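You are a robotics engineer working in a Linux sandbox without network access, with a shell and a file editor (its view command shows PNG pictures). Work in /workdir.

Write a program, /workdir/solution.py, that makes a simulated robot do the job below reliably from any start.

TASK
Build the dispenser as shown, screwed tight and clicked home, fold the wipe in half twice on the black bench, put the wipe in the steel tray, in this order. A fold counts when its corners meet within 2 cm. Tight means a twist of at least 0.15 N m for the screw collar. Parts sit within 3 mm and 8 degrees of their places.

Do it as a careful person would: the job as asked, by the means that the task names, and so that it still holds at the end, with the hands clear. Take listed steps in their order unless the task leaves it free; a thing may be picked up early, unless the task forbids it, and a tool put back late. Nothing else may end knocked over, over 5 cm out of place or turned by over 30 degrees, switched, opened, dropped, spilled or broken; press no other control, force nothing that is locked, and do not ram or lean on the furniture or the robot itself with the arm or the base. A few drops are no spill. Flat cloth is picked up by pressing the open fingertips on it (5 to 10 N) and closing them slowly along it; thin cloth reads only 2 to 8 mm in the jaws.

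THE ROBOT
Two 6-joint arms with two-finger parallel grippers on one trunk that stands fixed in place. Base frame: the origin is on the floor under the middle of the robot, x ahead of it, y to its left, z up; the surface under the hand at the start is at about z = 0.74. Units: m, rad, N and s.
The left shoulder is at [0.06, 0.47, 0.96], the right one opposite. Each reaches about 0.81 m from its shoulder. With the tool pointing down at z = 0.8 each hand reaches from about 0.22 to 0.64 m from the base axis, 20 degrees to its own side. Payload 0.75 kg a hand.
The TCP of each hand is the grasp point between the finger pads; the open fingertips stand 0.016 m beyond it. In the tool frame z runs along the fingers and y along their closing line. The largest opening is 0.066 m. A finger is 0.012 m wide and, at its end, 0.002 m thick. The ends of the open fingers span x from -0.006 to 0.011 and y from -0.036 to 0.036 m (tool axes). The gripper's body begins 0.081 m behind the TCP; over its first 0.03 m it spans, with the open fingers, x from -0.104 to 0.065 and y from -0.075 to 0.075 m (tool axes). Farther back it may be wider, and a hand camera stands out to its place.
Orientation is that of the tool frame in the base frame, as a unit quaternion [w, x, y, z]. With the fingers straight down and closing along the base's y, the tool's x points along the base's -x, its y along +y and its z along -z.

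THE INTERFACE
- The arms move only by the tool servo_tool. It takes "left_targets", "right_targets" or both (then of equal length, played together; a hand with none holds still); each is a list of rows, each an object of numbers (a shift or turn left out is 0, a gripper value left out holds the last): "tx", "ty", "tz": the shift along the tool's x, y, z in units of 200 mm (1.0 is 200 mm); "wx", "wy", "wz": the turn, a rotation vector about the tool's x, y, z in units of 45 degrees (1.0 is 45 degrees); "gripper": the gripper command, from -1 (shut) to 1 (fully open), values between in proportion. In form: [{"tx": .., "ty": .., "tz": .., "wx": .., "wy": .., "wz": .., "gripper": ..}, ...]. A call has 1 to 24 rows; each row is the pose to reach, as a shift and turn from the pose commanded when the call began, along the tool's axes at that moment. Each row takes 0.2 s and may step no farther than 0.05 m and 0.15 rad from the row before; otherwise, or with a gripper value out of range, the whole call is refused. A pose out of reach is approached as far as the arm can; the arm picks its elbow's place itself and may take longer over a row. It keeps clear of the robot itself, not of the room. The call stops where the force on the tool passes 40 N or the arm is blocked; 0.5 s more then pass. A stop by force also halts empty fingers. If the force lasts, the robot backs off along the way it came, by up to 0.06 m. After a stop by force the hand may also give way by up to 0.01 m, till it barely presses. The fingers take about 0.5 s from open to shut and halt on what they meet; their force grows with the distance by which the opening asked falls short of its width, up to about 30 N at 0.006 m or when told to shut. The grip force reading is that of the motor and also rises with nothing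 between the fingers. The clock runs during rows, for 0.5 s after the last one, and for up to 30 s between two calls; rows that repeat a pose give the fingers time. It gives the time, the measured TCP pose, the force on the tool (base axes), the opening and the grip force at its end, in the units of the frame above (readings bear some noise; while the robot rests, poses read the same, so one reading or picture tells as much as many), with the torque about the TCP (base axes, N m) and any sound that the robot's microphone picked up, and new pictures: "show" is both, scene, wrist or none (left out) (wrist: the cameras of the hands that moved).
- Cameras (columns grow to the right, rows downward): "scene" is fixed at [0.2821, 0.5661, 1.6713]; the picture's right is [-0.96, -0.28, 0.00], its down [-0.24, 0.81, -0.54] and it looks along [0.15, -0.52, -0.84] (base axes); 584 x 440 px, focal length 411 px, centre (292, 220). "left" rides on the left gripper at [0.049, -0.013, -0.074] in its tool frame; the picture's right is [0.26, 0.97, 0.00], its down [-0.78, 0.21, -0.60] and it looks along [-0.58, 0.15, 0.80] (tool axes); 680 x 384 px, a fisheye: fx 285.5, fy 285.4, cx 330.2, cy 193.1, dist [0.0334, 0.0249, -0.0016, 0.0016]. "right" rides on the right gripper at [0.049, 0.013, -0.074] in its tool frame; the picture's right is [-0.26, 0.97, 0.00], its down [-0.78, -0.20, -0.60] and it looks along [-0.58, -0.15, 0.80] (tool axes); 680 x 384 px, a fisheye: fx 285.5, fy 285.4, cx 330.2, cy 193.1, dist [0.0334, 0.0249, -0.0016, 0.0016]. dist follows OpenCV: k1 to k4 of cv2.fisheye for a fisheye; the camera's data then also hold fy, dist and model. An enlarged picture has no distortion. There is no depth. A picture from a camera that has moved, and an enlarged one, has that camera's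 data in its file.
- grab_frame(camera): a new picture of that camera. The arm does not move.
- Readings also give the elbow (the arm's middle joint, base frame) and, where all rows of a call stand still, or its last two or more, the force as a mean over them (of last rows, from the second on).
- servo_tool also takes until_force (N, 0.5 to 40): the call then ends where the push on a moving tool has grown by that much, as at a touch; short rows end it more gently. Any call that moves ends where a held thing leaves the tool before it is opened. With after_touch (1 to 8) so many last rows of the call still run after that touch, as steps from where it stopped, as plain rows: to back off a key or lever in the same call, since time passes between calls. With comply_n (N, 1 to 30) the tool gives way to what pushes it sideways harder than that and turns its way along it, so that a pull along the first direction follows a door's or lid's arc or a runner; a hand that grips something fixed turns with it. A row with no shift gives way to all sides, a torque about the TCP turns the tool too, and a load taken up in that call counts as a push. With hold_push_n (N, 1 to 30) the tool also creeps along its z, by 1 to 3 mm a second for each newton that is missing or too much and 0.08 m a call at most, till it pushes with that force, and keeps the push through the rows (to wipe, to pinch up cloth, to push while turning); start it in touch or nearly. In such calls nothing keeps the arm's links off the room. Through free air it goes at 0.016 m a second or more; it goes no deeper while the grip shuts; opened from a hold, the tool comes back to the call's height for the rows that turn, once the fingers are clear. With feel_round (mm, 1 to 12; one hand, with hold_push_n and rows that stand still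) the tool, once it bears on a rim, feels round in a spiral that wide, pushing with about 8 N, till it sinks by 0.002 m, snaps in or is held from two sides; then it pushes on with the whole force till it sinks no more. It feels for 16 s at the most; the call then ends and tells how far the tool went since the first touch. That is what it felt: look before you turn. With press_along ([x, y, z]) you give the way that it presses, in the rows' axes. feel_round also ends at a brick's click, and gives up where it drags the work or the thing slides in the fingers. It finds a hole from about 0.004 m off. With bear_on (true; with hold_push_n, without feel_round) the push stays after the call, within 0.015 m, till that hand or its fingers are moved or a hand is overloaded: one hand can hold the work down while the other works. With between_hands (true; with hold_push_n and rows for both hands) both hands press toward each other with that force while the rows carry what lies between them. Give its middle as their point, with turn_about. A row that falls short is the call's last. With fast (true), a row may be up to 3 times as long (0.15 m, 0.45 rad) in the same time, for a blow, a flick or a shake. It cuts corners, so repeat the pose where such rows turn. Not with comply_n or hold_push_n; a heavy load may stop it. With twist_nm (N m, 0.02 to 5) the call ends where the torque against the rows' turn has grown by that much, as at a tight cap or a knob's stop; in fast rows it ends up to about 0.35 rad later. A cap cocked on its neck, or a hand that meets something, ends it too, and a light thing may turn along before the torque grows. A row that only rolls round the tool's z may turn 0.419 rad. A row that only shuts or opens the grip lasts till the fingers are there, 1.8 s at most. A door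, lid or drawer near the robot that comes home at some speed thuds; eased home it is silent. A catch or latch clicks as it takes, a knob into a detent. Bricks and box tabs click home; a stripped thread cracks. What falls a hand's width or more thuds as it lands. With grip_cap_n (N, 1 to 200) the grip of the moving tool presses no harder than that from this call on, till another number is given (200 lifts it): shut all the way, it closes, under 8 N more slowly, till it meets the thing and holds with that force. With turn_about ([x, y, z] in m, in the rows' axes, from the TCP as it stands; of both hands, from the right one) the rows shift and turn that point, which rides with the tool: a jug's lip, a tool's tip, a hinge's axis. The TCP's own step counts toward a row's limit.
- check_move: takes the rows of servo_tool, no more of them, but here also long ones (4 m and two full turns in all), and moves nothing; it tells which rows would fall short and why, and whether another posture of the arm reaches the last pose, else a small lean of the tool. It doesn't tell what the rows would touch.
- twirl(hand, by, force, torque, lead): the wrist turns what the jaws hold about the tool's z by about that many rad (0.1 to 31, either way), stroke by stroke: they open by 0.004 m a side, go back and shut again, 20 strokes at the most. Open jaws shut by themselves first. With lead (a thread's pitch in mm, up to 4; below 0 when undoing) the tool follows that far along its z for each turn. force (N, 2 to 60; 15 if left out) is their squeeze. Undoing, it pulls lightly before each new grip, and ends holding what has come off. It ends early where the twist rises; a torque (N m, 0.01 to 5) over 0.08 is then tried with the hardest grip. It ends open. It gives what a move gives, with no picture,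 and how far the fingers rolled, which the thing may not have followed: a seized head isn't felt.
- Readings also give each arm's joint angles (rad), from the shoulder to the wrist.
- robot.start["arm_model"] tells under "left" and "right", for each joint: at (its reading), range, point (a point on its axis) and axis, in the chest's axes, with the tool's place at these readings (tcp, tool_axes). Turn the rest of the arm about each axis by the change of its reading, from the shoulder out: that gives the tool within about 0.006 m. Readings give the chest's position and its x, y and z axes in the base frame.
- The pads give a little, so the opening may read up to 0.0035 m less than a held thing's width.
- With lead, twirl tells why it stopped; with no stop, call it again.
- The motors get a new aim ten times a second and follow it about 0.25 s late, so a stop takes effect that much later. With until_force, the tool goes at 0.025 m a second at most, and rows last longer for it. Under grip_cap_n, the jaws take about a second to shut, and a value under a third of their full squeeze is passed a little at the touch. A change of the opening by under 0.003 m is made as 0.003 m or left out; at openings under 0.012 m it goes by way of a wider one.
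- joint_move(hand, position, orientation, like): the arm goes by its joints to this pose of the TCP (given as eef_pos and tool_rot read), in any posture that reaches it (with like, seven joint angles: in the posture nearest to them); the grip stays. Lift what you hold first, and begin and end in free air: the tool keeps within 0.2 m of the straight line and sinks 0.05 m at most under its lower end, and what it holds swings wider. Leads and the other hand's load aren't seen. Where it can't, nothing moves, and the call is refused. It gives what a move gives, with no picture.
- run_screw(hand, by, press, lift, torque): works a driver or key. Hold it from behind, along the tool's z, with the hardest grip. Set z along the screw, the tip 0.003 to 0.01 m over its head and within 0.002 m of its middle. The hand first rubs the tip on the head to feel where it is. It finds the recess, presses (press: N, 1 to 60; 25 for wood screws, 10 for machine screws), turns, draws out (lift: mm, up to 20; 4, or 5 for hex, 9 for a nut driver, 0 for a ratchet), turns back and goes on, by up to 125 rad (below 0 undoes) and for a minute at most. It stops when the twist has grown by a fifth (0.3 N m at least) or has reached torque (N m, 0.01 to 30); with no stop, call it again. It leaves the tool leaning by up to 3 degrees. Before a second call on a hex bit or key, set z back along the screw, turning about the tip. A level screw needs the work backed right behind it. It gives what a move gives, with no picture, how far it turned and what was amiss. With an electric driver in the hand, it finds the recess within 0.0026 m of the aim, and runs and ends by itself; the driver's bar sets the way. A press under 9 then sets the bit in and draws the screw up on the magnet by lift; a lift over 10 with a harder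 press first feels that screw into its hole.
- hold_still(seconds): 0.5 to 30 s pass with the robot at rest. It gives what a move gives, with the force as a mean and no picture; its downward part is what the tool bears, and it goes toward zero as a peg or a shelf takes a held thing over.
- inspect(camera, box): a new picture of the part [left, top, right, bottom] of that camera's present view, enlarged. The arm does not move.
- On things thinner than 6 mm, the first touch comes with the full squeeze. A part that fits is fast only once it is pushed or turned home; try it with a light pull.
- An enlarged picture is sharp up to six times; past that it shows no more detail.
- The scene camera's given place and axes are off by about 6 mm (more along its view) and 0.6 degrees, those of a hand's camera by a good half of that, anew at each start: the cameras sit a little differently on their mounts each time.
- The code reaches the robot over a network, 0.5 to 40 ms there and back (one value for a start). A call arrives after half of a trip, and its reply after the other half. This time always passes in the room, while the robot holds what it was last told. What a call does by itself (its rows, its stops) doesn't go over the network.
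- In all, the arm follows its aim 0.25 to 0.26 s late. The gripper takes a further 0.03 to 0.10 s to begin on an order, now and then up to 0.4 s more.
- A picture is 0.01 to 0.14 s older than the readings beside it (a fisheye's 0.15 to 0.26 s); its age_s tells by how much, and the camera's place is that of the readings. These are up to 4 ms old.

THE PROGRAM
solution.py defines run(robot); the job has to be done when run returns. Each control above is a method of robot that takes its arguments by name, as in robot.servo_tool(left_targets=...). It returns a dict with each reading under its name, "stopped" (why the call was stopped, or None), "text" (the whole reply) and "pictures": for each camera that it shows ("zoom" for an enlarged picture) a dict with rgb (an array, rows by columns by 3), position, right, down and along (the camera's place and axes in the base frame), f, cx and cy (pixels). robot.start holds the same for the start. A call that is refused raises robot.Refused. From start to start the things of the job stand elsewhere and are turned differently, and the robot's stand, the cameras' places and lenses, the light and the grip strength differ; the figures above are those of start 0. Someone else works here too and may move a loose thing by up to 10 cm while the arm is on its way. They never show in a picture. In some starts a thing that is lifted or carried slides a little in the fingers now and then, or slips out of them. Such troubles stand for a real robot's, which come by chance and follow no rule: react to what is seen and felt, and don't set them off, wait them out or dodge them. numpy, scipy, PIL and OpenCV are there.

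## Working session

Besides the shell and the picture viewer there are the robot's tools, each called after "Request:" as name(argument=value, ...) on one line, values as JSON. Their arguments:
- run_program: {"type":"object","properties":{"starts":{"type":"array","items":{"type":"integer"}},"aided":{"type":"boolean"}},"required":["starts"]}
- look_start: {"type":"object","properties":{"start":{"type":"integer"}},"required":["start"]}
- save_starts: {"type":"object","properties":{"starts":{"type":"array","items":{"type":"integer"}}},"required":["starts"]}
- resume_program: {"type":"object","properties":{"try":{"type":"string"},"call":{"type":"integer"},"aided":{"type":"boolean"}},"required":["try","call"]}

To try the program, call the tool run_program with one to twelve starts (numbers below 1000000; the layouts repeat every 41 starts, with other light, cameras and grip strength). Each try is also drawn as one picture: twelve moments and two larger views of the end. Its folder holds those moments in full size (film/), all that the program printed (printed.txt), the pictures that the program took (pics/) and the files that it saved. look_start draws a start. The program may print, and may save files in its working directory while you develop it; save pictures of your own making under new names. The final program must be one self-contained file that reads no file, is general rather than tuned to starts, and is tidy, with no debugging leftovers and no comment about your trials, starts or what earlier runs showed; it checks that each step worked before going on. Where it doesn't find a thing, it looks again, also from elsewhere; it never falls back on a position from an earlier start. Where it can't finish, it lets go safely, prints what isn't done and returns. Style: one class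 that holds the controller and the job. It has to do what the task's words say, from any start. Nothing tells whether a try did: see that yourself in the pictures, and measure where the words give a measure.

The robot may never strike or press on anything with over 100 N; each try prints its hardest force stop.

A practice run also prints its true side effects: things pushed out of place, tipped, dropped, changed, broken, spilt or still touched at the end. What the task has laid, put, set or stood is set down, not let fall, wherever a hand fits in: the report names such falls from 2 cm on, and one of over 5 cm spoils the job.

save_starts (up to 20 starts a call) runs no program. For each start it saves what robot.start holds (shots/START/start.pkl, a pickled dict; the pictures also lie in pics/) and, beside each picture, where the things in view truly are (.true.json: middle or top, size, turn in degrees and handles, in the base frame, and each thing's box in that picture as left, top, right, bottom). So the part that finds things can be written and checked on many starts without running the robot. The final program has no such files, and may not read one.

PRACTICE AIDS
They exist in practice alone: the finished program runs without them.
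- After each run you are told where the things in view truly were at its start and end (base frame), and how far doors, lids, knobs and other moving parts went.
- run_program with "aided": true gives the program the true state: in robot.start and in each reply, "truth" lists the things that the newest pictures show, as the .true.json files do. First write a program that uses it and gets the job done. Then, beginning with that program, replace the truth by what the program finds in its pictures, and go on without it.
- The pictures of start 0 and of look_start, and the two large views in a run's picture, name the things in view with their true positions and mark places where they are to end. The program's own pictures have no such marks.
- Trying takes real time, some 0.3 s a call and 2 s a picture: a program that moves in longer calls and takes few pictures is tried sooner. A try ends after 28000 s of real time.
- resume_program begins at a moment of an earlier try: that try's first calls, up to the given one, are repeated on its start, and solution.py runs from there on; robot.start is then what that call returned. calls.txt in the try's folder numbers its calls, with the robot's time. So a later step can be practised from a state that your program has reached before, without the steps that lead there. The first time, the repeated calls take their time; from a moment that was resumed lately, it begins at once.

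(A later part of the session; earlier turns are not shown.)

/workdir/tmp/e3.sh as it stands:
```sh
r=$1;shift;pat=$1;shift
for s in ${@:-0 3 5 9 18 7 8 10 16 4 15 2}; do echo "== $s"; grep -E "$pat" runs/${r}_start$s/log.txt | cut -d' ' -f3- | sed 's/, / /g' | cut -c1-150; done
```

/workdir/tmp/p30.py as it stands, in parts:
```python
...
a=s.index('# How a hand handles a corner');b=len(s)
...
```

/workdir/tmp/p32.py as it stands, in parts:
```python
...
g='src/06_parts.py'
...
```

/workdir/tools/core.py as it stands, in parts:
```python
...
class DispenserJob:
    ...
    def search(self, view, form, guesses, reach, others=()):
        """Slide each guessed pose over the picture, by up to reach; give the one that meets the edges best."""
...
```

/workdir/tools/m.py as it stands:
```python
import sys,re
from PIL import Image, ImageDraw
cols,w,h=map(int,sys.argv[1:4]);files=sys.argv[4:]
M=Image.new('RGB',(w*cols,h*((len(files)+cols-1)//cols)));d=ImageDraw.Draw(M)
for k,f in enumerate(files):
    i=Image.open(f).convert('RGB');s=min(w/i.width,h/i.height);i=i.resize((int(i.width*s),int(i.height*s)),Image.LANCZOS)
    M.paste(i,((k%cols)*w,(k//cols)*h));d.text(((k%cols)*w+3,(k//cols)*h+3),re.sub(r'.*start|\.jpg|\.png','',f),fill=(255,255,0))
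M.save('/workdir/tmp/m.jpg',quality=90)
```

View /workdir/tmp/m.jpg

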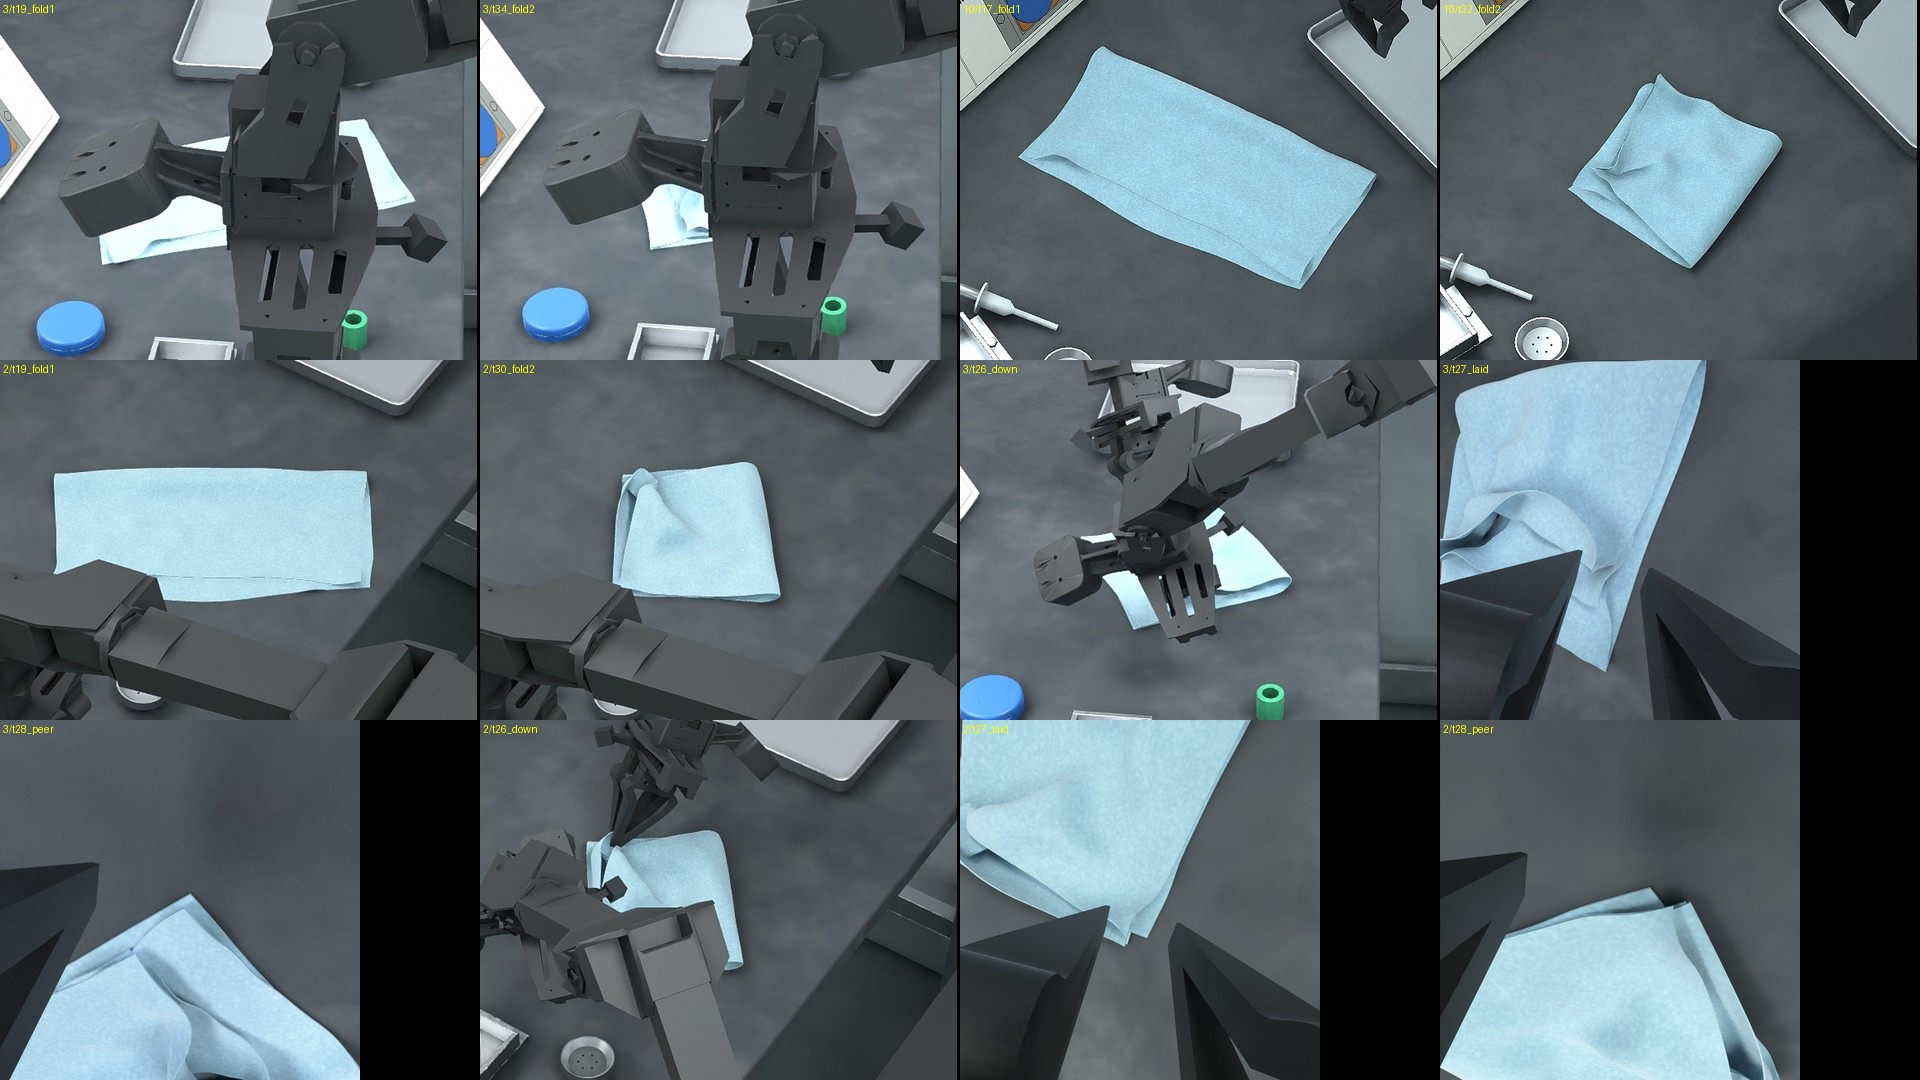

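```bash
cd /workdir && bash tmp/e3.sh 032 "stroke|STACK . (touch|slid)|s touch" 0 3 10 | cut -c1-140
```

```text
== 0
touch left [0.1 0.2 3.1] [0.2 0.3 3.1] roll -0.0009 [ 2.5 -1.3 10.8]
touch right [-0.  -0.8  3.1] [-0.  -0.9  3.1] roll -0.0015 [ 1.4  2.9 11.1]
stroke left 0.4186 -0.4500 [52. 52.] [41. 41.] [4. 4.]
touch left [ 2.  -0.8  3.5] [ 2.1 -1.4  3.3] roll 0.0179 [ 4.1 -3.3  8.4]
STACK 1 touch (3 1 1) (3 1 4) max 5
stroked [59.9 55.3  7.8] [12.3  6.9  7.2] [  8.8 -11.9   2.3]
STACK 1 slid (-36 -23 1) (1 2 3) max 4
stroke right 0.0002 0.0000 [52. 52.] [41. 41.] [4. 4.]
touch right [1.4 0.8 2.6] [1.3 0.7 2.6] roll 0.0058 [ 0.2  0.9 11.1]
STACK 1 touch (0 1 1) (10 10 5) max 15
stroked [56.3 55.5  4.3] [8.3 8.1 4.1] [9.1 9.1 2.5]
STACK 1 slid (-30 -23 1) (8 11 4) max 14
stroke right 0.0204 0.0000 [-25.7 -18.6] [-2.6  5.9] [-7.7 -0.6]
touch right [1.1 3.  2.4] [1.2 3.1 2.2] roll 0.0093 [ 2.5  5.8 10.6]
STACK 1 touch (-31 -21 0) (4 6 1) max 7
stroked [-7.   4.8  4.4] [-24.2 -12.3   4.3] [2.1 0.3 6.5]
STACK 1 slid (-27 -16 0) (3 4 1) max 5
touch left [-0.6 -0.   3.5] [-0.4 -0.1  3.6] roll -0.0054 [ 0.8 -1.5  9.9]
touch right [3.  1.2 4.5] [2.7 1.2 4.5] roll 0.0102 [-0.1  1.2  8.2]
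touch left [ 1.1 -1.5  3.1] [ 0.8 -1.4  2.7] roll -0.0057 [ 2.8 -3.2  7.3]
stroke left 0.0318 -0.1500 [12.2  9.1] [ 59.1 -21.7] [29.4  6. ]
touch left [ 2.2 -2.2  3.8] [ 2.4 -2.3  3.6] roll -0.0105 [ 2.7 -3.9  6.6]
STACK 2 touch (10 -4 1) (-1 2 1) (29 -31 0) (29 -22 3) max 45
stroked [28.9 12.1  5.8] [12.7 16.2  5.8] [-8.   7.   5.9]
STACK 2 slid (-14 25 1) (29 -22 0) (24 -32 6) (26 -24 9) max 41
stroke left 0.1515 -0.2500 [-1.8 34.5] [27.8  3.6] [10.8 25.9]
touch left [ 0.3 -1.3  3.6] [-0.1 -0.8  3.4] roll -0.0088 [ 5.2 -4.9  6.7]
STACK 2 touch (-15 22 1) (11 -9 0) (21 -31 2) (22 -23 5) max 38
stroked [10.6 29.2  6.6] [-1.  37.6  6.7] [-11.3   8.9   8. ]
STACK 2 slid (-29 51 1) (19 -29 0) (12 -32 4) (19 -29 9) max 36
touch right [1.3 0.1 3.7] [1.2 0.1 3.7] roll 0.0053 [1.9 2.7 8.9]
== 3
touch left [-0.7  0.2  0.9] [-0.7  0.2  0.8] roll 0.0014 [ 0.3 -2.8 10.7]
touch right [-0.3  0.3 -0.9] [-0.1 -0.1 -1.8] roll -0.0024 [2.7 4.1 8.3]
stroke left 0.4423 -0.5000 [52. 52.] [41. 41.] [4. 4.]
touch left [ 1.  -0.4  1.9] [ 0.  -0.6  1.4] roll -0.0275 [-0.4  0.2  7.5]
STACK 1 touch (3 1 1) (-2 5 3) max 6
stroked [56.4 51.7  6.2] [8.2 3.9 7.7] [ 6.9 -8.2 -1.4]
STACK 1 slid (4 3 1) (-7 9 0) max 11
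stroke left 0.3129 0.4500 [7.  6.9] [15.7 31.4] [25.  24.9]
touch left [ 0.5 -0.1  1.3] [0.5 0.9 1.2] roll 0.0028 [ 0.5 -0.1  7.2]
STACK 1 touch (4 1 0) (-6 9 6) max 13
stroked [9.2 4.1 5.6] [27.4 22.4  5.5] [-9.6  8.6  8.1]
STACK 1 slid (12 -2 1) (-9 14 4) max 17
stroke right 0.0070 0.0500 [52. 52.] [41. 41.] [4. 4.]
touch right [-0.1 -0.4 -1.3] [ 1.1 -1.6 -2.5] roll 0.0284 [5.7 7.4 8.9]
touch right [ 1.1 -1.6 -2.5] [ 0.9 -1.8 -2.6] roll 0.0193 [-1.9 -2.1  9.4]
STACK 1 touch (1 -1 1) (11 4 2) max 12
stroked [8.6 9.8 2.2] [56.7 57.6 -0. ] [6.9 6.8 1.8]
STACK 1 slid (5 4 1) (8 4 2) max 10
stroke right 0.0124 0.0000 [12.1  4. ] [35.5 24.9] [30.1 22. ]
touch right [-0.2  0.1 -1.7] [-0.3 -0.2 -2.1] roll 0.0005 [0.7 3.2 7.8]
STACK 1 touch (8 1 1) (8 4 4) max 9
stroked [14.5  6.2 -0.3] [32.5 24.1 -0.1] [ 0.  -1.4  7. ]
STACK 1 slid (8 1 0) (8 6 5) max 11
touch left [ 0.  -0.6  0.9] [ 0.2 -0.5  1. ] roll 0.0019 [ 0.7 -0.6  8.1]
touch right [ 1.6  0.7 -0.2] [ 1.8  0.6 -0.6] roll 0.0023 [0.6 0.1 6.2]
touch left [ 1.2 -0.5  0.8] [0.9 0.1 0.2] roll 0.0028 [ 2.4 -2.9  6.2]
stroke left 0.1121 0.3000 [14.6 10.2] [59.  25.3] [31.7 16.2]
touch left [ 0.6 -0.1  2.2] [0.1 0.7 2.1] roll -0.0011 [ 2.9 -3.2  5.9]
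STACK 2 touch (10 -1 0) (2 -1 1) (32 8 2) (28 8 3) max 33
stroked [20.9 15.8  5.5] [37.7 20.6  5.6] [-1.8 -2.6  7.2]
STACK 2 slid (-8 -2 1) (2 -1 6) (32 5 1) (34 8 4) max 35
stroke left 0.1280 0.3000 [-6.3 10.3] [40.3 22.8] [ 8.2 15.8]
touch left [ 0.1 -0.5  2.1] [ 0.1 -0.8  1.8] roll -0.0021 [-0.7  1.3  7. ]
STACK 2 touch (-11 -1 0) (2 -1 1) (33 6 2) (32 6 9) max 33
stroked [-4.1 17.1  5.5] [10.2 21.7  5.6] [-6.6  3.7  7.2]
STACK 2 slid (-41 2 1) (2 -1 5) (34 0 1) (39 -2 7) max 40
touch right [ 2.8 -4.6 -1.1] [ 2.8 -4.7 -1.2] roll -0.0016 [4.5 5.1 8.4]
== 10
touch left [-1.5  1.4  1.8] [-1.5  1.6  1.8] roll -0.0034 [-0.1 -0.9  9.7]
touch right [ 0.1  1.5 -1.4] [ 0.1  1.5 -1.6] roll 0.0021 [0.6 1.5 9.1]
stroke left 0.3587 -0.4500 [52. 52.] [41. 41.] [4. 4.]
touch left [ 1.2 -0.6  2.2] [ 1.3 -0.7  1.7] roll -0.0237 [ 5.5 -5.2  8.9]
STACK 1 touch (2 -1 1) (3 5 2) max 6
stroked [60.8 53.7  6.5] [13.1  5.3  8.1] [ 9.7 -9.9  3.3]
STACK 1 slid (9 3 1) (1 5 1) max 6
stroke right 0.0286 0.1500 [52. 52.] [41. 41.] [4. 4.]
touch right [-1.3  0.6 -2.4] [-1.3 -0.  -2.9] roll 0.0375 [-2.7 -3.   9.2]
STACK 1 touch (-1 1 1) (12 6 2) max 14
stroked [ 5.2 11.5  1.6] [53.4 59.4 -0. ] [7.6 8.8 1.7]
STACK 1 slid (5 5 1) (11 7 1) max 13
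stroke right 0.0270 0.1000 [10.5  7.2] [36.3 30.2] [28.5 25.2]
touch right [-0.5 -0.8 -1.1] [-0.6 -3.4 -3.2] roll -0.0019 [1.8 6.1 7.4]
touch right [-0.6 -3.4 -3.2] [-0.9 -3.9 -3.2] roll -0.0019 [0.7 2.1 7.9]
STACK 1 touch (9 1 0) (9 8 1) max 12
stroked [14.   9.5 -0.2] [32.3 27.7 -0.2] [1.2 0.7 4.9]
STACK 1 slid (10 2 0) (8 7 1) max 10
touch left [-0.7 -0.1  2.8] [-0.7 -0.2  2.7] roll -0.0067 [ 0.6 -0.6  6.6]
touch right [ 2.3  1.  -0.3] [ 2.5  0.3 -1. ] roll 0.0088 [3.3 3.8 7.5]
touch left [ 1.1 -0.4  1.6] [0.8 0.1 1.2] roll 0.0017 [ 0.6 -2.7  6. ]
stroke left 0.1942 -0.3500 [19.1  9.5] [47.7 46.7] [45.3 21.6]
touch left [ 0.4 -1.5  3.3] [ 0.1 -1.5  2.8] roll 0.0140 [ 3.9 -3.8  7.4]
STACK 2 touch (6 2 1) (-3 6 2) (23 22 1) (4 29 15) max 33
stroked [44.9 26.6  7.2] [18.8 15.6  6.8] [ 7.4 -9.   1.6]
STACK 2 slid (4 -14 1) (0 11 0) (23 17 1) (11 38 15) max 43
stroke left 0.1006 -0.2500 [18.5 -4.8] [47. 27.] [43.3  5.3]
touch left [ 1.6 -1.9  3.1] [ 1.2 -1.7  2.9] roll 0.0070 [ 3.8 -2.8  7.5]
STACK 2 touch (6 -16 1) (0 10 0) (22 19 3) (3 28 9) max 30
stroked [42.3  9.9  6.2] [17.3  0.9  6.2] [ 5.2 -6.8  1.4]
STACK 2 slid (0 -26 1) (0 9 1) (38 24 1) (14 36 15) max 45
touch right [-0.3 -1.7 -1.8] [-0.1 -1.7 -2. ] roll -0.0033 [6.8 8.9 7.5]
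```

```bash
cd /workdir && for f in 7 9 10 12; do echo "--- $f"; grep -n -E "swivel|sw|legs|stops|VAR|k%" dev/cloth$f.py | cut -c1-330 | head -12; done
```

```text
--- 7
3:    F.slack=(0.014,0.024)[k%2];S.slack=(0.014,0.024)[k%2]
4:    sw=(1.4,0.6)[(k//2)%2];a=(0.6,0.6,0.3)[k//4];h=(0.022,0.035,0.022)[k//4]
6:    S.lay=[(0.2,0.014,0.115,0.2*sw,-0.6*a,0.7,2)]
7:    S.close=[(0.13,0.014,0.12,0.5*sw,0,0.7,1),(0.08,0.014,0.095,0.75*sw,a/2,0.7,1),(0.04,0.014,0.055,0.9*sw,0.8*a,0.6,1),(0.012+h/2,0.014,h,sw,a,0.6,3)]
21:    if k%3==2:hang(j)
--- 9
3:    sw=(1.4,0.7)[k%2];H=(0.06,0.085)[(k//2)%2];x,z=[(0.03,0.02),(0.04,0.03),(0.025,0.014)][k//4]
4:    S.lay=[(0.27,0.016,0.045,0,0,0.6,2),(0.21,0.016,H,0.2*sw,0,0.7,2),(0.15,0.016,H,0.5*sw,0.2,0.7,2)]
5:    S.close=[(0.09,0.016,0.7*H,0.8*sw,0.4,0.7,1),(x+0.02,0.016,z+0.01,0.95*sw,0.55,0.6,1),(x,0.016,z,sw,0.6,0.6,3)]
--- 10
2:    S=SECOND_FOLD;S.slack=0.024;sw=0.7
3:    S.lay=[(0.27,0.016,0.045,0,0,0.6,2),(0.21,0.016,0.08,0.2*sw,0,0.7,2),(0.15,0.016,0.085,0.5*sw,0.2,0.7,2)]
4:    S.close=[(0.09,0.016,0.07,0.8*sw,0.4,0.7,1),(0.055,0.016,0.042,0.95*sw,0.55,0.6,1),(0.03,0.016,0.02,sw,0.6,0.6,3)]
39:    if k%3<2:iron(j,p.routes,[(0.06,0.055,0),(0.025,0.022,0),(-0.008,-0.008,0)],*[('hover',0.005),('pat',0.007)][k%3])
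42:    iron(j,p.routes,[(0.1,0.035,0),(0.04,0.028,0),(-0.01,0,0)],*[('walk',0.004),('hover',0.006),('walk',0.008),('pat',0.008)][k%4])
--- 12
38:    j.bring(p);j.wipe=p.result;roll=(0.06,0.11)[k%2]
39:    if k%4<2:iron(j,p.routes,[(0.1,0.035,0),(0.04,0.028,0),(-0.01,0,0)],0.004)
41:    if k%4>1:
```

```bash
cd /workdir && python tools/m.py 6 320 240 runs/030_start{0,3,5,9,18,7,8,10,4,15,2}/t2*_laid.jpg runs/031_start{0,3,5,9,18,7,8,10,4,15,2}/t[12]*_laid.jpg 2>&1 | tail -1; ls runs/030_start3 | tr '\n' ' '
```

```text
calls.txt film film.png log.txt pics printed.txt solution.py t00.pkl t00_corner.jpg t01.pkl t01_corner.jpg t02_held.jpg t03_leg.jpg t04_leg.jpg t05_leg.jpg t06.pkl t06_corner.jpg t07.pkl t07_corner.jpg t08_leg.jpg t09_down.jpg t10_laid.jpg t11.pkl t11_wipe.jpg t12_fold1.jpg t13.pkl t13_corner.jpg t14.pkl t14_corner.jpg t15_held.jpg t16_leg.jpg t17_leg.jpg t18.pkl t18_corner.jpg t19.pkl t19_corner.jpg t20_leg.jpg t21.pkl t21_corner.jpg t22.pkl t22_corner.jpg t23_leg.jpg t24_down.jpg t25_laid.jpg t26.pkl t26_wipe.jpg t27_fold2.jpg t28_smooth1.jpg t29_smooth1.jpg t30.pkl t30_wipe.jpg t31_held.jpg t32_leg.jpg t33_leg.jpg t34_down.jpg t35_laid.jpg t36_tray.jpg t37_smooth2.jpg t38_smooth2.jpg t39_end.jpg 
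```

```bash
cd /workdir && python tools/m.py 5 384 288 $(for s in 10 2 8; do ls runs/030_start$s/t{15_held,17_leg,23_leg,24_down,27_fold2}.jpg; done) $(for s in 0 5 9 18 7; do ls runs/030_start$s/t27_fold2.jpg; done)
```

```text
(no output)
```

View /workdir/tmp/m.jpg

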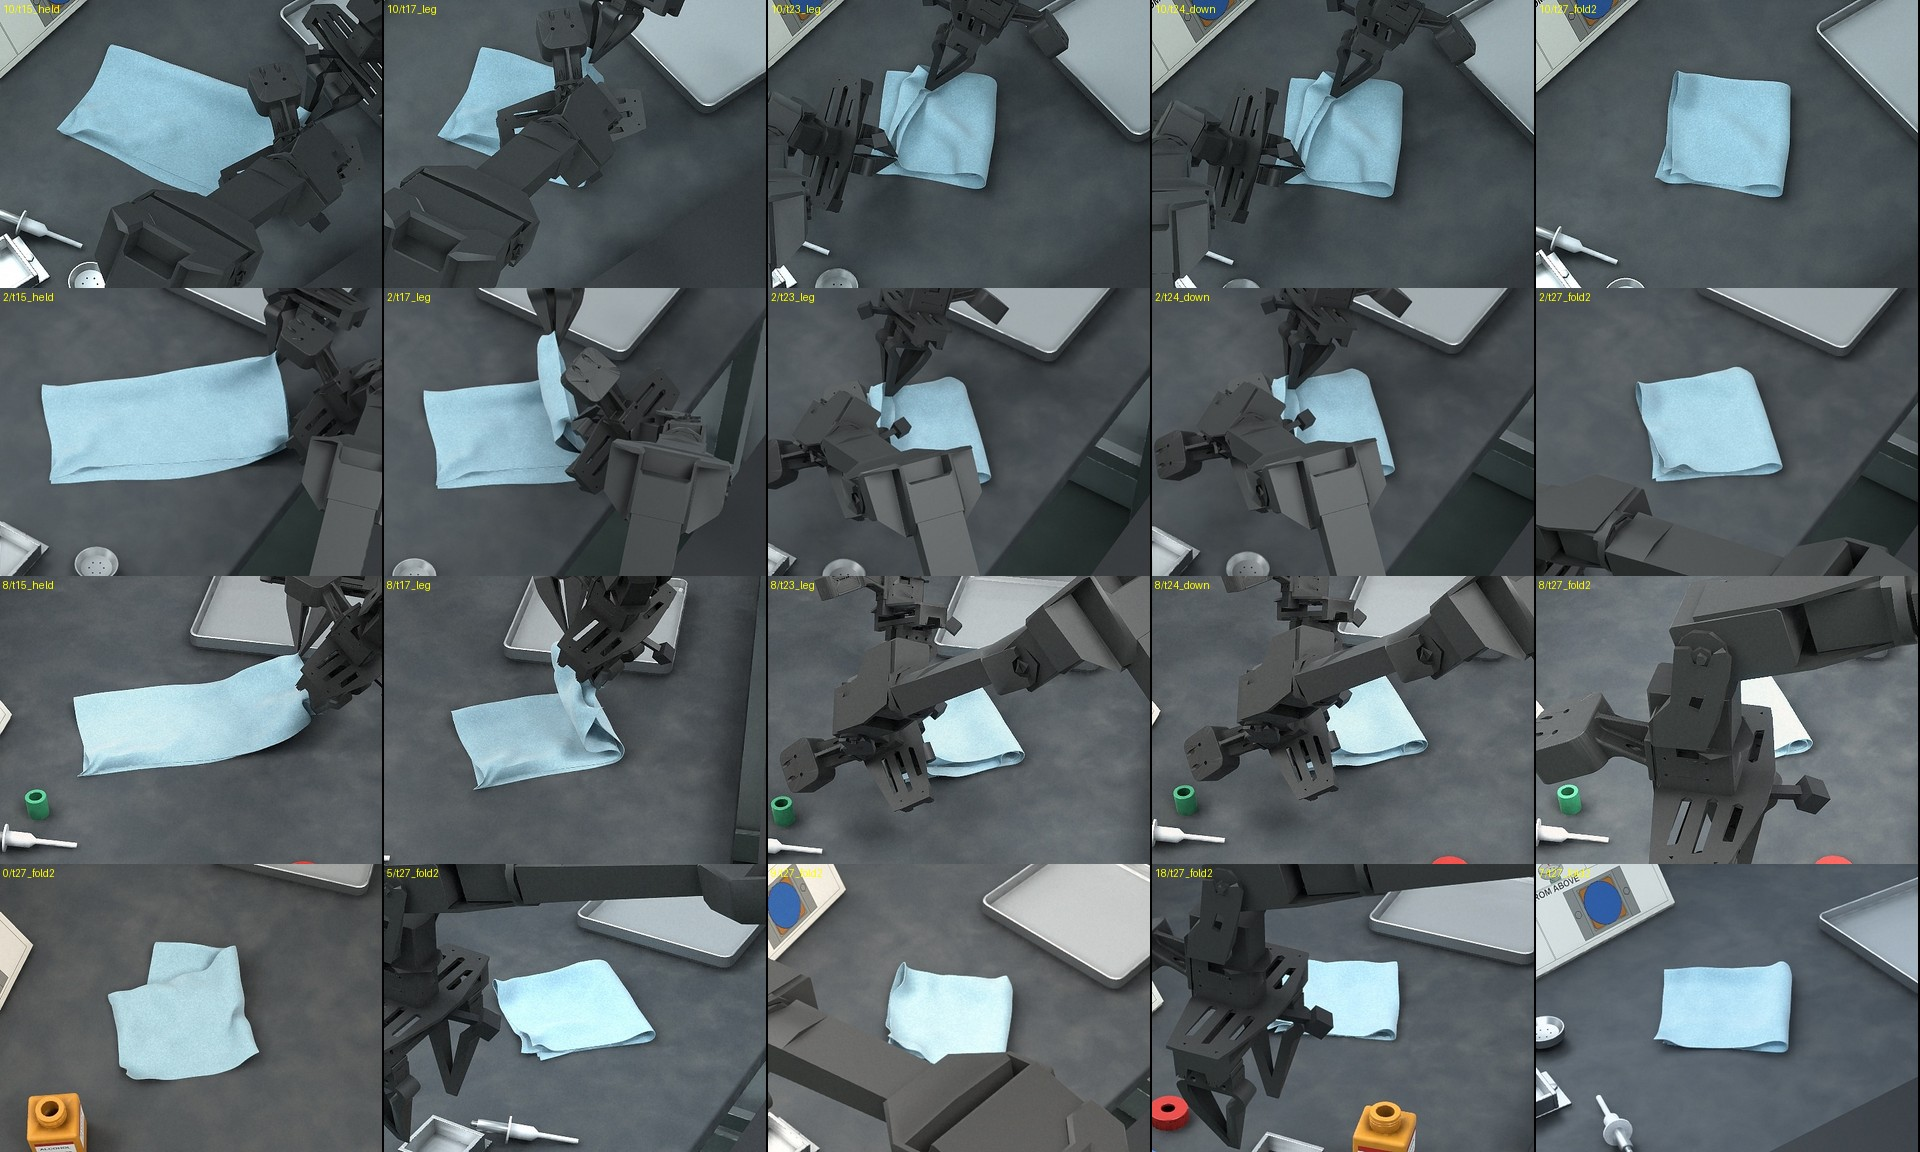

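```bash
cd /workdir && cat > tmp/an9.py <<'E'
import re,glob,sys,numpy as np
def vs(l):return np.array([[float(x) for x in g.split()] for g in re.findall(r'\((-?\d+ -?\d+ -?\d+)\)',l)])
for run in sys.argv[1:]:
  for s in [0,3,5,9,18,7,8,10,16,12,4,15,2]:
    try:L=open(f'runs/{run}_start{s}/log.txt').read().replace(',','').split('\n')
    except:continue
    dn=[l for l in L if re.search('AT 2 down',l)];la=[l for l in L if re.search('AT 2 laid',l)]
    if not dn:continue
    d=max(map(vs,dn),key=len);a=max(map(vs,la),key=len)
    if len(d)<5 or len(a)<5:print(run,s,'few',d.tolist());continue
    tip=d[0];d=d[1:];a=a[1:];o=np.argsort(d[:,2]);lo,up=o[:2],o[2:]
    w=[l.split()[-1] for l in dn]
    sm=[l for l in L if 'STACK 2 smooth' in l]
    f=lambda v:' '.join('%4d'%x for x in v)
    print(run,'%2d'%s,'tip',f(tip),'| bot',f(d[lo].mean(0)[:2]),'| held-tip',f(d[up[0]]-tip),';',f(d[up[1]]-tip),'| laid-tip',f(a[up[0]]-tip*[1,1,0]),';',f(a[up[1]]-tip*[1,1,0]),'|dbot',f((a[lo]-d[lo]).mean(0)[:2]),w[0],'| sm-tip',f(vs(sm[0])[2][:2]-vs(sm[0])[1][:2]/2+a[lo].mean(0)[:2]-tip[:2])+';'+f(vs(sm[0])[3][:2]-vs(sm[0])[1][:2]/2+a[lo].mean(0)[:2]-tip[:2]) if sm else '')
E
python tmp/an9.py 030 031 032
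```

```text
030  0 tip   33   20   25 | bot   -8   13 | held-tip   32   13  -21 ;   -3   10  -15 | laid-tip   26   28    4 ;    2   31   16 |dbot   -3   15 2.2 | sm-tip 
030  3 tip   29   13   23 | bot    0   -2 | held-tip    0   -2    6 ;    2   -3   11 | laid-tip  -23   -7   28 ;  -18   -6   25 |dbot    0    0 1.8 | sm-tip 
030  5 tip   28   15   21 | bot    9   -1 | held-tip   -1    0    3 ;    4   -2    7 | laid-tip  -38   -6    6 ;  -26  -14   18 |dbot    0    0 1.6 | sm-tip 
030  9 tip   28   16   23 | bot  -18   10 | held-tip   -3    0    2 ;    5   -5    9 | laid-tip  -42    6   29 ;  -45    2   35 |dbot    0    1 1.5 | sm-tip 
030 18 tip   29   17   25 | bot  -13    5 | held-tip   10  -10   10 ;    6   -7   11 | laid-tip  -73    9   13 ;   14   28   30 |dbot   -8   19 2.3 | sm-tip 
030  7 tip   28   14   24 | bot   -2    5 | held-tip   -1    1    0 ;    3   -4    7 | laid-tip  -26   -2   24 ;  -21  -12   24 |dbot    0    2 2.3 | sm-tip 
030  8 tip   29   13   22 | bot   -7    2 | held-tip  -12  -20    6 ;    6   -7   13 | laid-tip  -11  -29   22 ;  -19   -5   39 |dbot    1   -1 1.5 | sm-tip 
030 10 tip   31   13   20 | bot    3   -4 | held-tip   -1    1    0 ;    2   -5    9 | laid-tip  -24   -9   11 ;  -14  -13   16 |dbot    0   -1 1.9 | sm-tip 
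030 16 tip   30   14   26 | bot   -1   -1 | held-tip    4    0   -1 ;    4   -6   10 | laid-tip   -7   -8   35 ;    7   11   43 |dbot    0    0 2.4 | sm-tip 
030  4 tip   27   14   23 | bot   -6   -1 | held-tip    5   -2    4 ;    1   -9   12 | laid-tip  -26   -9   33 ;   19  -11   28 |dbot    0    0 2.0 | sm-tip 
030 15 tip   28   15   24 | bot   -5    5 | held-tip    1    2    0 ;    2   -5   11 | laid-tip  -30   -4   22 ;  -24  -15   24 |dbot   -1    1 2.2 | sm-tip 
030  2 tip   29   15   21 | bot   -4    4 | held-tip   -1   -2    1 ;    8   -3    6 | laid-tip  -22   -5   10 ;  -22   -6   23 |dbot    0    5 2.3 | sm-tip 
031  0 tip   27   14   21 | bot  -10  -10 | held-tip    1    1   -1 ;    3   -1    5 | laid-tip  -23    4   16 ;  -14    0   19 |dbot   -3    6 1.4 | sm-tip 
031  3 tip   29   16   25 | bot  -20    7 | held-tip   -6   -1    5 ;    3   -3   10 | laid-tip  -68   -1   11 ;  -68   -8    8 |dbot    0    1 1.8 | sm-tip 
031 5 few [[25.0, 16.0, 24.0], [-22.0, -1.0, 5.0], [29.0, 14.0, 31.0], [-24.0, 10.0, 1.0]]
031  9 tip   28   17   25 | bot  -21   13 | held-tip  -37   18   -7 ;    9    0    9 | laid-tip  -45   17    5 ;  -57   -6   22 |dbot   -1    2 1.9 | sm-tip 
031 18 tip   32   12   28 | bot  -23    7 | held-tip  -15    4   -6 ;   -2   -5   10 | laid-tip  -58   -4   18 ;  -31   -8   43 |dbot   -1    2 1.7 | sm-tip 
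031  7 tip   28   15   24 | bot  -16   11 | held-tip   -9    1   -1 ;    1   -4    7 | laid-tip  -40   -3   17 ;  -31  -14   23 |dbot    0    0 2.3 | sm-tip 
031  8 tip   29   18   24 | bot  -22    5 | held-tip    5   -3    7 ;    3   -8   12 | laid-tip  -33  -19   29 ;  -29  -19   18 |dbot    0    0 2.5 | sm-tip 
031 10 tip   27   14   21 | bot   -9    1 | held-tip   -2   -2    4 ;    4   -4    8 | laid-tip  -27   -6    6 ;  -24   -9   18 |dbot   -4    6 1.9 | sm-tip 
031 16 few [[31.0, 14.0, 21.0], [-20.0, 15.0, 2.0], [-21.0, 1.0, 1.0]]
031  4 tip   28   16   24 | bot  -21   16 | held-tip   -9   -3    3 ;    1   -6    8 | laid-tip  -43   -2   27 ;   11    5   42 |dbot    0    0 2.0 | sm-tip 
031 15 tip   27   14   22 | bot  -19    6 | held-tip  -48   16   -1 ;    0    1    1 | laid-tip  -53   17   16 ;  -40  -10   10 |dbot    0    0 1.2 | sm-tip 
031  2 tip   29   16   23 | bot  -17   10 | held-tip    2   -1    1 ;    8   -5    8 | laid-tip  -28   -5   18 ;  -19   -1   28 |dbot    0    0 1.6 | sm-tip 
032  0 tip   30   13   22 | bot  -40   35 | held-tip    5    1   -1 ;    7   -1    7 | laid-tip  -17    3   30 ;  -27    4   30 |dbot    1    4 2.9 | sm-tip  -38   -5; -39    4
032  3 tip   33   16   20 | bot  -34    0 | held-tip   -7   -4    7 ;   -2   -5    9 | laid-tip  -36    2   17 ;  -21    4   33 |dbot   -2    7 2.2 | sm-tip  -39    0; -43    0
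032  5 tip   29   11   19 | bot    8  -13 | held-tip    5   -5   14 ;    4   -4   14 | laid-tip  -32  -21   14 ;  -15   -5   41 |dbot    1    2 3.0 | sm-tip  -31  -23; -30  -18
032 9 few [[28.0, 17.0, 24.0], [26.0, 18.0, 27.0], [35.0, 16.0, 33.0]]
032 18 tip   28   18   25 | bot  -40    4 | held-tip    8   -3    7 ;    5   -5   12 | laid-tip  -39  -18   20 ;  -21  -16   25 |dbot    0    0 2.3 | sm-tip  -39  -21; -29  -20
032  7 tip   28   15   24 | bot   12    6 | held-tip  -12   -3    5 ;    2   -4   10 | laid-tip  -44    0   18 ;  -25    4   40 |dbot    0    1 1.9 | sm-tip  -45   -4; -44   -8
032  8 tip   31   16   22 | bot  -30   40 | held-tip  -16    3    1 ;    4    0    3 | laid-tip  -27    1   15 ;   -3  -11   13 |dbot    0    0 2.2 | sm-tip  -41   -7; -30  -12
032 10 tip   31   16   21 | bot  -28   -1 | held-tip  -14   -1    1 ;    0   -6   10 | laid-tip  -35    5    9 ;  -41   -2   13 |dbot   -1    2 2.6 | sm-tip  -35    4; -57    9
032 16 tip   36   19   22 | bot  -10    4 | held-tip    6   -6    9 ;   -8   -6   12 | laid-tip  -37  -21   19 ;  -50  -17    8 |dbot    0    0 3.7 | sm-tip  -50  -16; -49  -18
032  4 tip   28   15   21 | bot  -44   45 | held-tip   -4   -3    7 ;    3   -4   11 | laid-tip  -24  -16    6 ;  -19  -19   17 |dbot    0    0 1.8 | sm-tip  -20  -16; -20  -21
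032 15 tip   30   18   24 | bot  -30   -4 | held-tip  -56   29   -6 ;    1   -3    7 | laid-tip  -57   27   13 ;   -1   -2   32 |dbot    0    0 0.9 | sm-tip  -59   24; -60   -9
032  2 tip   28   16   22 | bot    7    8 | held-tip    4   -2    3 ;    8   -5    8 | laid-tip  -26   -1   14 ;  -21   -2   19 |dbot   -1    5 1.5 | sm-tip  -29   -1; -25   -5
```

```bash
cd /workdir && for s in 0 3 5 18 7 8 10 16 4 2; do echo "== $s"; awk '/GAPS fold1/{f=1} /STACK 2 laid/{f=0} f' runs/032_start$s/log.txt | grep -E "stance|OUTLINE" | cut -d' ' -f3- | sed 's/, / /g' | cut -c1-170; done | head -90
```

```text
== 0
OUTLINE ((498 150 0) (289 -66 0) (391 -172 0) (611 55 0))
stance left [ 0.304 -0.061  0.74 ] yaw 11.2286 lean 0.3430 cost 191.8925 seen [-0.5  2.7  0. ]
stance right [ 0.391 -0.154  0.74 ] yaw -90.2663 lean 0.5500 cost 0.8072 seen [-1.6  2.4  0. ]
stances ((0.8000 6 30 30) (0.0000 -84 0 60))
stances ((0.1000 15 0 55) (0.0000 -92 0 70)) ((0.4000 9 -25 85) (0.5000 -70 -10 70))
stances ((0.6000 3 -20 55) (1.5000 -81 -20 55))
stances ((0.1000 43 55 45) (0.7000 -121 -20 45)) ((0.3000 46 45 45) (2.5000 -124 -15 45))
== 3
OUTLINE ((564 105 0) (295 -25 0) (353 -163 0) (638 -27 0))
stance left [ 0.308 -0.029  0.74 ] yaw -32.0553 lean 0.4900 cost 103.8689 seen [-2.3  3.   0. ]
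stance right [ 0.362 -0.152  0.74 ] yaw -122.2090 lean 0.6860 cost 1.8544 seen [ 0.2 -0.7  0. ]
stances ((0.6000 -15 30 30) (0.0000 -105 0 60))
stances ((0.2000 -6 0 40) (0.0000 -113 0 70)) ((0.7000 -29 -10 40) (1.5000 -90 -10 55))
stances ((4.1000 -17 10 40) (3.1000 -102 -5 85))
stances ((0.0000 23 55 60) (0.4000 -142 -5 60)) ((0.1000 26 45 60) (1.5000 -145 0 60))
== 5
OUTLINE ((583 234 0) (301 135 0) (351 2 0) (642 121 0))
stance left [0.313 0.127 0.74 ] yaw -25.0183 lean 0.5000 cost 108.0800 seen [-1.2  0.5  0. ]
stance right [0.361 0.009 0.74 ] yaw -113.5889 lean 0.4000 cost 1.1360 seen [ 3.5 -3.8  0. ]
stances ((0.7000 -18 45 30) (0.1000 -107 0 60))
stances ((0.3000 -10 15 100) (0.0000 -115 0 70)) ((0.6000 -32 5 100) (0.5000 -92 -25 70))
stances ((4.7000 -21 25 100) (0.9000 -104 -35 85))
stances ((0.1000 19 40 60) (2.1000 -144 -65 60)) ((0.2000 22 60 45) (153.7000 -147 -60 60))
== 18
OUTLINE ((541 194 0) (285 37 0) (358 -94 0) (630 72 0))
stance left [0.298 0.036 0.74 ] yaw -3.2535 lean 0.3920 cost 292.6509 seen [-0.9  2.1  0. ]
stance right [ 0.362 -0.077  0.74 ] yaw -93.3101 lean 0.5390 cost 1.3940 seen [-0.1  2.3  0. ]
stances ((0.6000 -8 0 30) (0.0000 -98 0 60))
stances ((0.3000 1 -15 40) (0.0000 -106 0 70)) ((0.7000 -22 -25 40) (0.5000 -83 -10 70))
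stances ((5.1000 24 55 55) (1.2000 -95 -20 70))
stances ((0.1000 30 55 45) (0.7000 -135 -20 60)) ((0.2000 32 60 45) (2.8000 -138 -30 60))
== 7
OUTLINE ((537 102 0) (274 -40 0) (342 -173 0) (620 -24 0))
stance left [ 0.299 -0.041  0.74 ] yaw -5.7770 lean 0.3430 cost 325.1678 seen [-0.6  3.6  0. ]
stance right [ 0.358 -0.159  0.74 ] yaw -107.3308 lean 0.7000 cost 1.0020 seen [-1.2  1.3  0. ]
stances ((0.5000 -11 0 30) (0.1000 -101 0 60))
stances ((0.2000 -2 0 40) (0.0000 -110 0 70)) ((0.3000 -8 -25 55) (1.1000 -87 -10 70))
stances ((1.3000 -14 -5 40) (1.9000 -98 -5 85))
stances ((0.0000 26 40 60) (0.7000 -138 -20 60)) ((0.2000 29 45 45) (2.4000 -141 -15 45))
== 8
OUTLINE ((537 148 0) (277 22 0) (311 -109 0) (601 11 0))
stance left [0.279 0.007 0.74 ] yaw -216.1835 lean 0.0000 cost 302.3283 seen [-7.9 -7.1  0. ]
stance right [ 0.316 -0.099  0.74 ] yaw -116.4054 lean 0.3500 cost 2.4486 seen [ 0.2 -1.6  0. ]
stances ((0.9000 -194 30 30) (0.1000 -106 15 60))
stances ((0.4000 -186 -15 40) (0.0000 -115 0 70)) ((4.8000 -209 -10 40) (0.5000 -92 -10 70))
stances ((5.2000 -146 40 55) (3.0000 -103 10 70))
stances ((0.2000 -157 40 45) (0.4000 -143 -5 75)) ((0.3000 -154 45 45) (1.5000 -146 0 75))
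== 10
OUTLINE ((567 128 0) (295 1 0) (353 -136 0) (641 -6 0))
stance left [ 0.311 -0.     0.74 ] yaw -21.0768 lean 0.5000 cost 1.2277 seen [-0.9  1.7  0. ]
stance right [ 0.363 -0.121  0.74 ] yaw -99.8999 lean 0.5390 cost 1.9355 seen [ 0.6 -0.   0. ]
stances ((0.6000 -15 30 30) (0.0000 -105 0 60))
stances ((0.2000 -7 0 40) (0.0000 -114 0 70)) ((0.7000 -29 -25 40) (1.5000 -91 -10 55))
stances ((3.1000 -18 10 115) (2.5000 -103 -5 85))
stances ((0.0000 22 55 60) (0.5000 -143 -5 60)) ((0.1000 25 45 60) (1.7000 -145 0 60))
== 16
OUTLINE ((549 160 0) (289 20 0) (341 -121 0) (618 28 0))
stance left [0.29  0.008 0.74 ] yaw -20.7159 lean 0.4500 cost 297.0469 seen [-11.8  -2.3   0. ]
stance right [ 0.344 -0.112  0.74 ] yaw 69.2961 lean 0.8000 cost 0.8950 seen [-3.2  0.1  0. ]
stances ((1.5000 -14 75 45) (0.0000 76 0 60))
stances ((0.3000 -5 0 40) (0.0000 68 0 70)) ((0.8000 -28 -40 55) (0.5000 91 -10 70))
stances ((4.6000 -17 10 115) (0.9000 79 -5 85))
stances ((0.0000 24 40 60) (0.8000 39 -20 60)) ((0.4000 26 30 45) (2.9000 36 -30 60))
== 4
OUTLINE ((565 101 0) (292 -24 0) (352 -162 0) (638 -27 0))
stance left [ 0.307 -0.032  0.74 ] yaw -32.4280 lean 0.4900 cost 109.7101 seen [-0.5  2.4  0. ]
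stance right [ 0.36  -0.152  0.74 ] yaw -99.1628 lean 0.5390 cost 1.7723 seen [1.  1.7 0. ]
stances ((0.6000 -15 30 30) (0.0000 -104 0 60))
stances ((0.2000 -6 0 40) (0.0000 -113 0 70)) ((0.7000 -29 -10 40) (1.5000 -90 -10 55))
stances ((4.1000 -18 10 40) (3.7000 -102 10 55))
stances ((0.0000 23 55 60) (0.4000 -142 10 60)) ((0.1000 25 60 45) (1.4000 -144 0 60))
== 2
OUTLINE ((556 157 0) (311 -24 0) (392 -146 0) (650 39 0))
stance left [ 0.325 -0.028  0.74 ] yaw -10.0625 lean 0.6000 cost 0.7372 seen [-1.4  2.2  0. ]
stance right [ 0.396 -0.134  0.74 ] yaw -100.5721 lean 0.4500 cost 1.3197 seen [0.4 1.7 0. ]
stances ((0.6000 -5 15 30) (0.0000 -95 0 60))
stances ((0.2000 4 -15 55) (0.0000 -104 0 70)) ((0.3000 -2 -25 55) (1.2000 -81 -10 55))
stances ((1.6000 -8 -5 40) (1.7000 -93 -20 70))
stances ((0.1000 32 55 45) (1.2000 -133 -35 45)) ((0.3000 35 45 45) (4.0000 -136 -45 45))
```

```bash
cd /workdir && ls runs/032_start10/pics | tr '\n' ' '; grep -n -E "inspect|grab" runs/032_start10/calls.txt | cut -c1-100 | sed -n 20,45p
```

```text
000_left.json 000_left.png 000_right.json 000_right.png 000_scene.json 000_scene.png 009_left.json 009_left.png 019_right.json 019_right.png 034_zoom.json 034_zoom.png 036_zoom.json 036_zoom.png 039_zoom.json 039_zoom.png 041_left.json 041_left.png 043_right.json 043_right.png 046_zoom.json 046_zoom.png 064_zoom.json 064_zoom.png 067_zoom.json 067_zoom.png 083_zoom.json 083_zoom.png 085_zoom.json 085_zoom.png 090_zoom.json 090_zoom.png 101_zoom.json 101_zoom.png 103_zoom.json 103_zoom.png 109_zoom.json 109_zoom.png 118_zoom.json 118_zoom.png 120_zoom.json 120_zoom.png 126_zoom.json 126_zoom.png 131_right.json 131_right.png 134_right.json 134_right.png 137_right.json 137_right.png 138_zoom.json 138_zoom.png 142_left.json 142_left.png 150_right.json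 150_right.png 161_left.json 161_left.png 163_right.json 163_right.png 167_left.json 167_left.png 169_right.json 169_right.png 186_zoom.json 186_zoom.png 190_zoom.json 190_zoom.png 206_zoom.json 206_zoom.png 212_zoom.json 212_zoom.png 214_zoom.json 214_zoom.png 219_zoom.json 219_zoom.png 224_zoom.json 224_zoom.png 226_zoom.json 226_zoom.png 231_zoom.json 231_zoom.png 235_right.json 235_right.png 238_right.json 238_right.png 241_right.json 241_right.png 242_zoom.json 242_zoom.png 246_right.json 246_right.png 253_zoom.json 253_zoom.png 255_zoom.json 255_zoom.png 258_zoom.json 258_zoom.png 259_zoom.json 259_zoom.png 262_zoom.json 262_zoom.png 266_zoom.json 266_zoom.png 269_zoom.json 269_zoom.png 108:108 202.4 s grab_frame
111:111 206.2 s grab_frame
114:114 209.9 s grab_frame
115:115 210.1 s inspect
118:118 215.6 s grab_frame
125:125 227.2 s grab_frame
135:135 245.3 s grab_frame
137:137 246.4 s grab_frame
140:140 251.7 s grab_frame
142:142 252.7 s grab_frame
158:158 277.0 s inspect
161:161 284.8 s inspect
175:175 316.5 s inspect
181:181 326.6 s inspect
183:183 328.7 s inspect
187:187 336.6 s inspect
192:192 345.4 s inspect
194:194 348.0 s inspect
198:198 355.9 s inspect
202:202 366.1 s grab_frame
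205:205 369.8 s grab_frame
208:208 373.6 s grab_frame
209:209 373.7 s inspect
212:212 377.8 s grab_frame
219:219 388.4 s inspect
221:221 391.1 s inspect
```

```bash
cd /workdir && python - <<'E'
import glob,subprocess
fs=[]
for s in (10,2,3):
    p=sorted(glob.glob(f'runs/032_start{s}/pics/*_left.png'))
    a=[f for f in sorted(glob.glob(f'runs/032_start{s}/pics/*.png')) if 'zoom' not in f]
    i=a.index(p[-2]);fs+=a[i:i+4]
subprocess.run(['python','tools/m.py','4','500','283']+fs)
E
```

```text
(no output)
```

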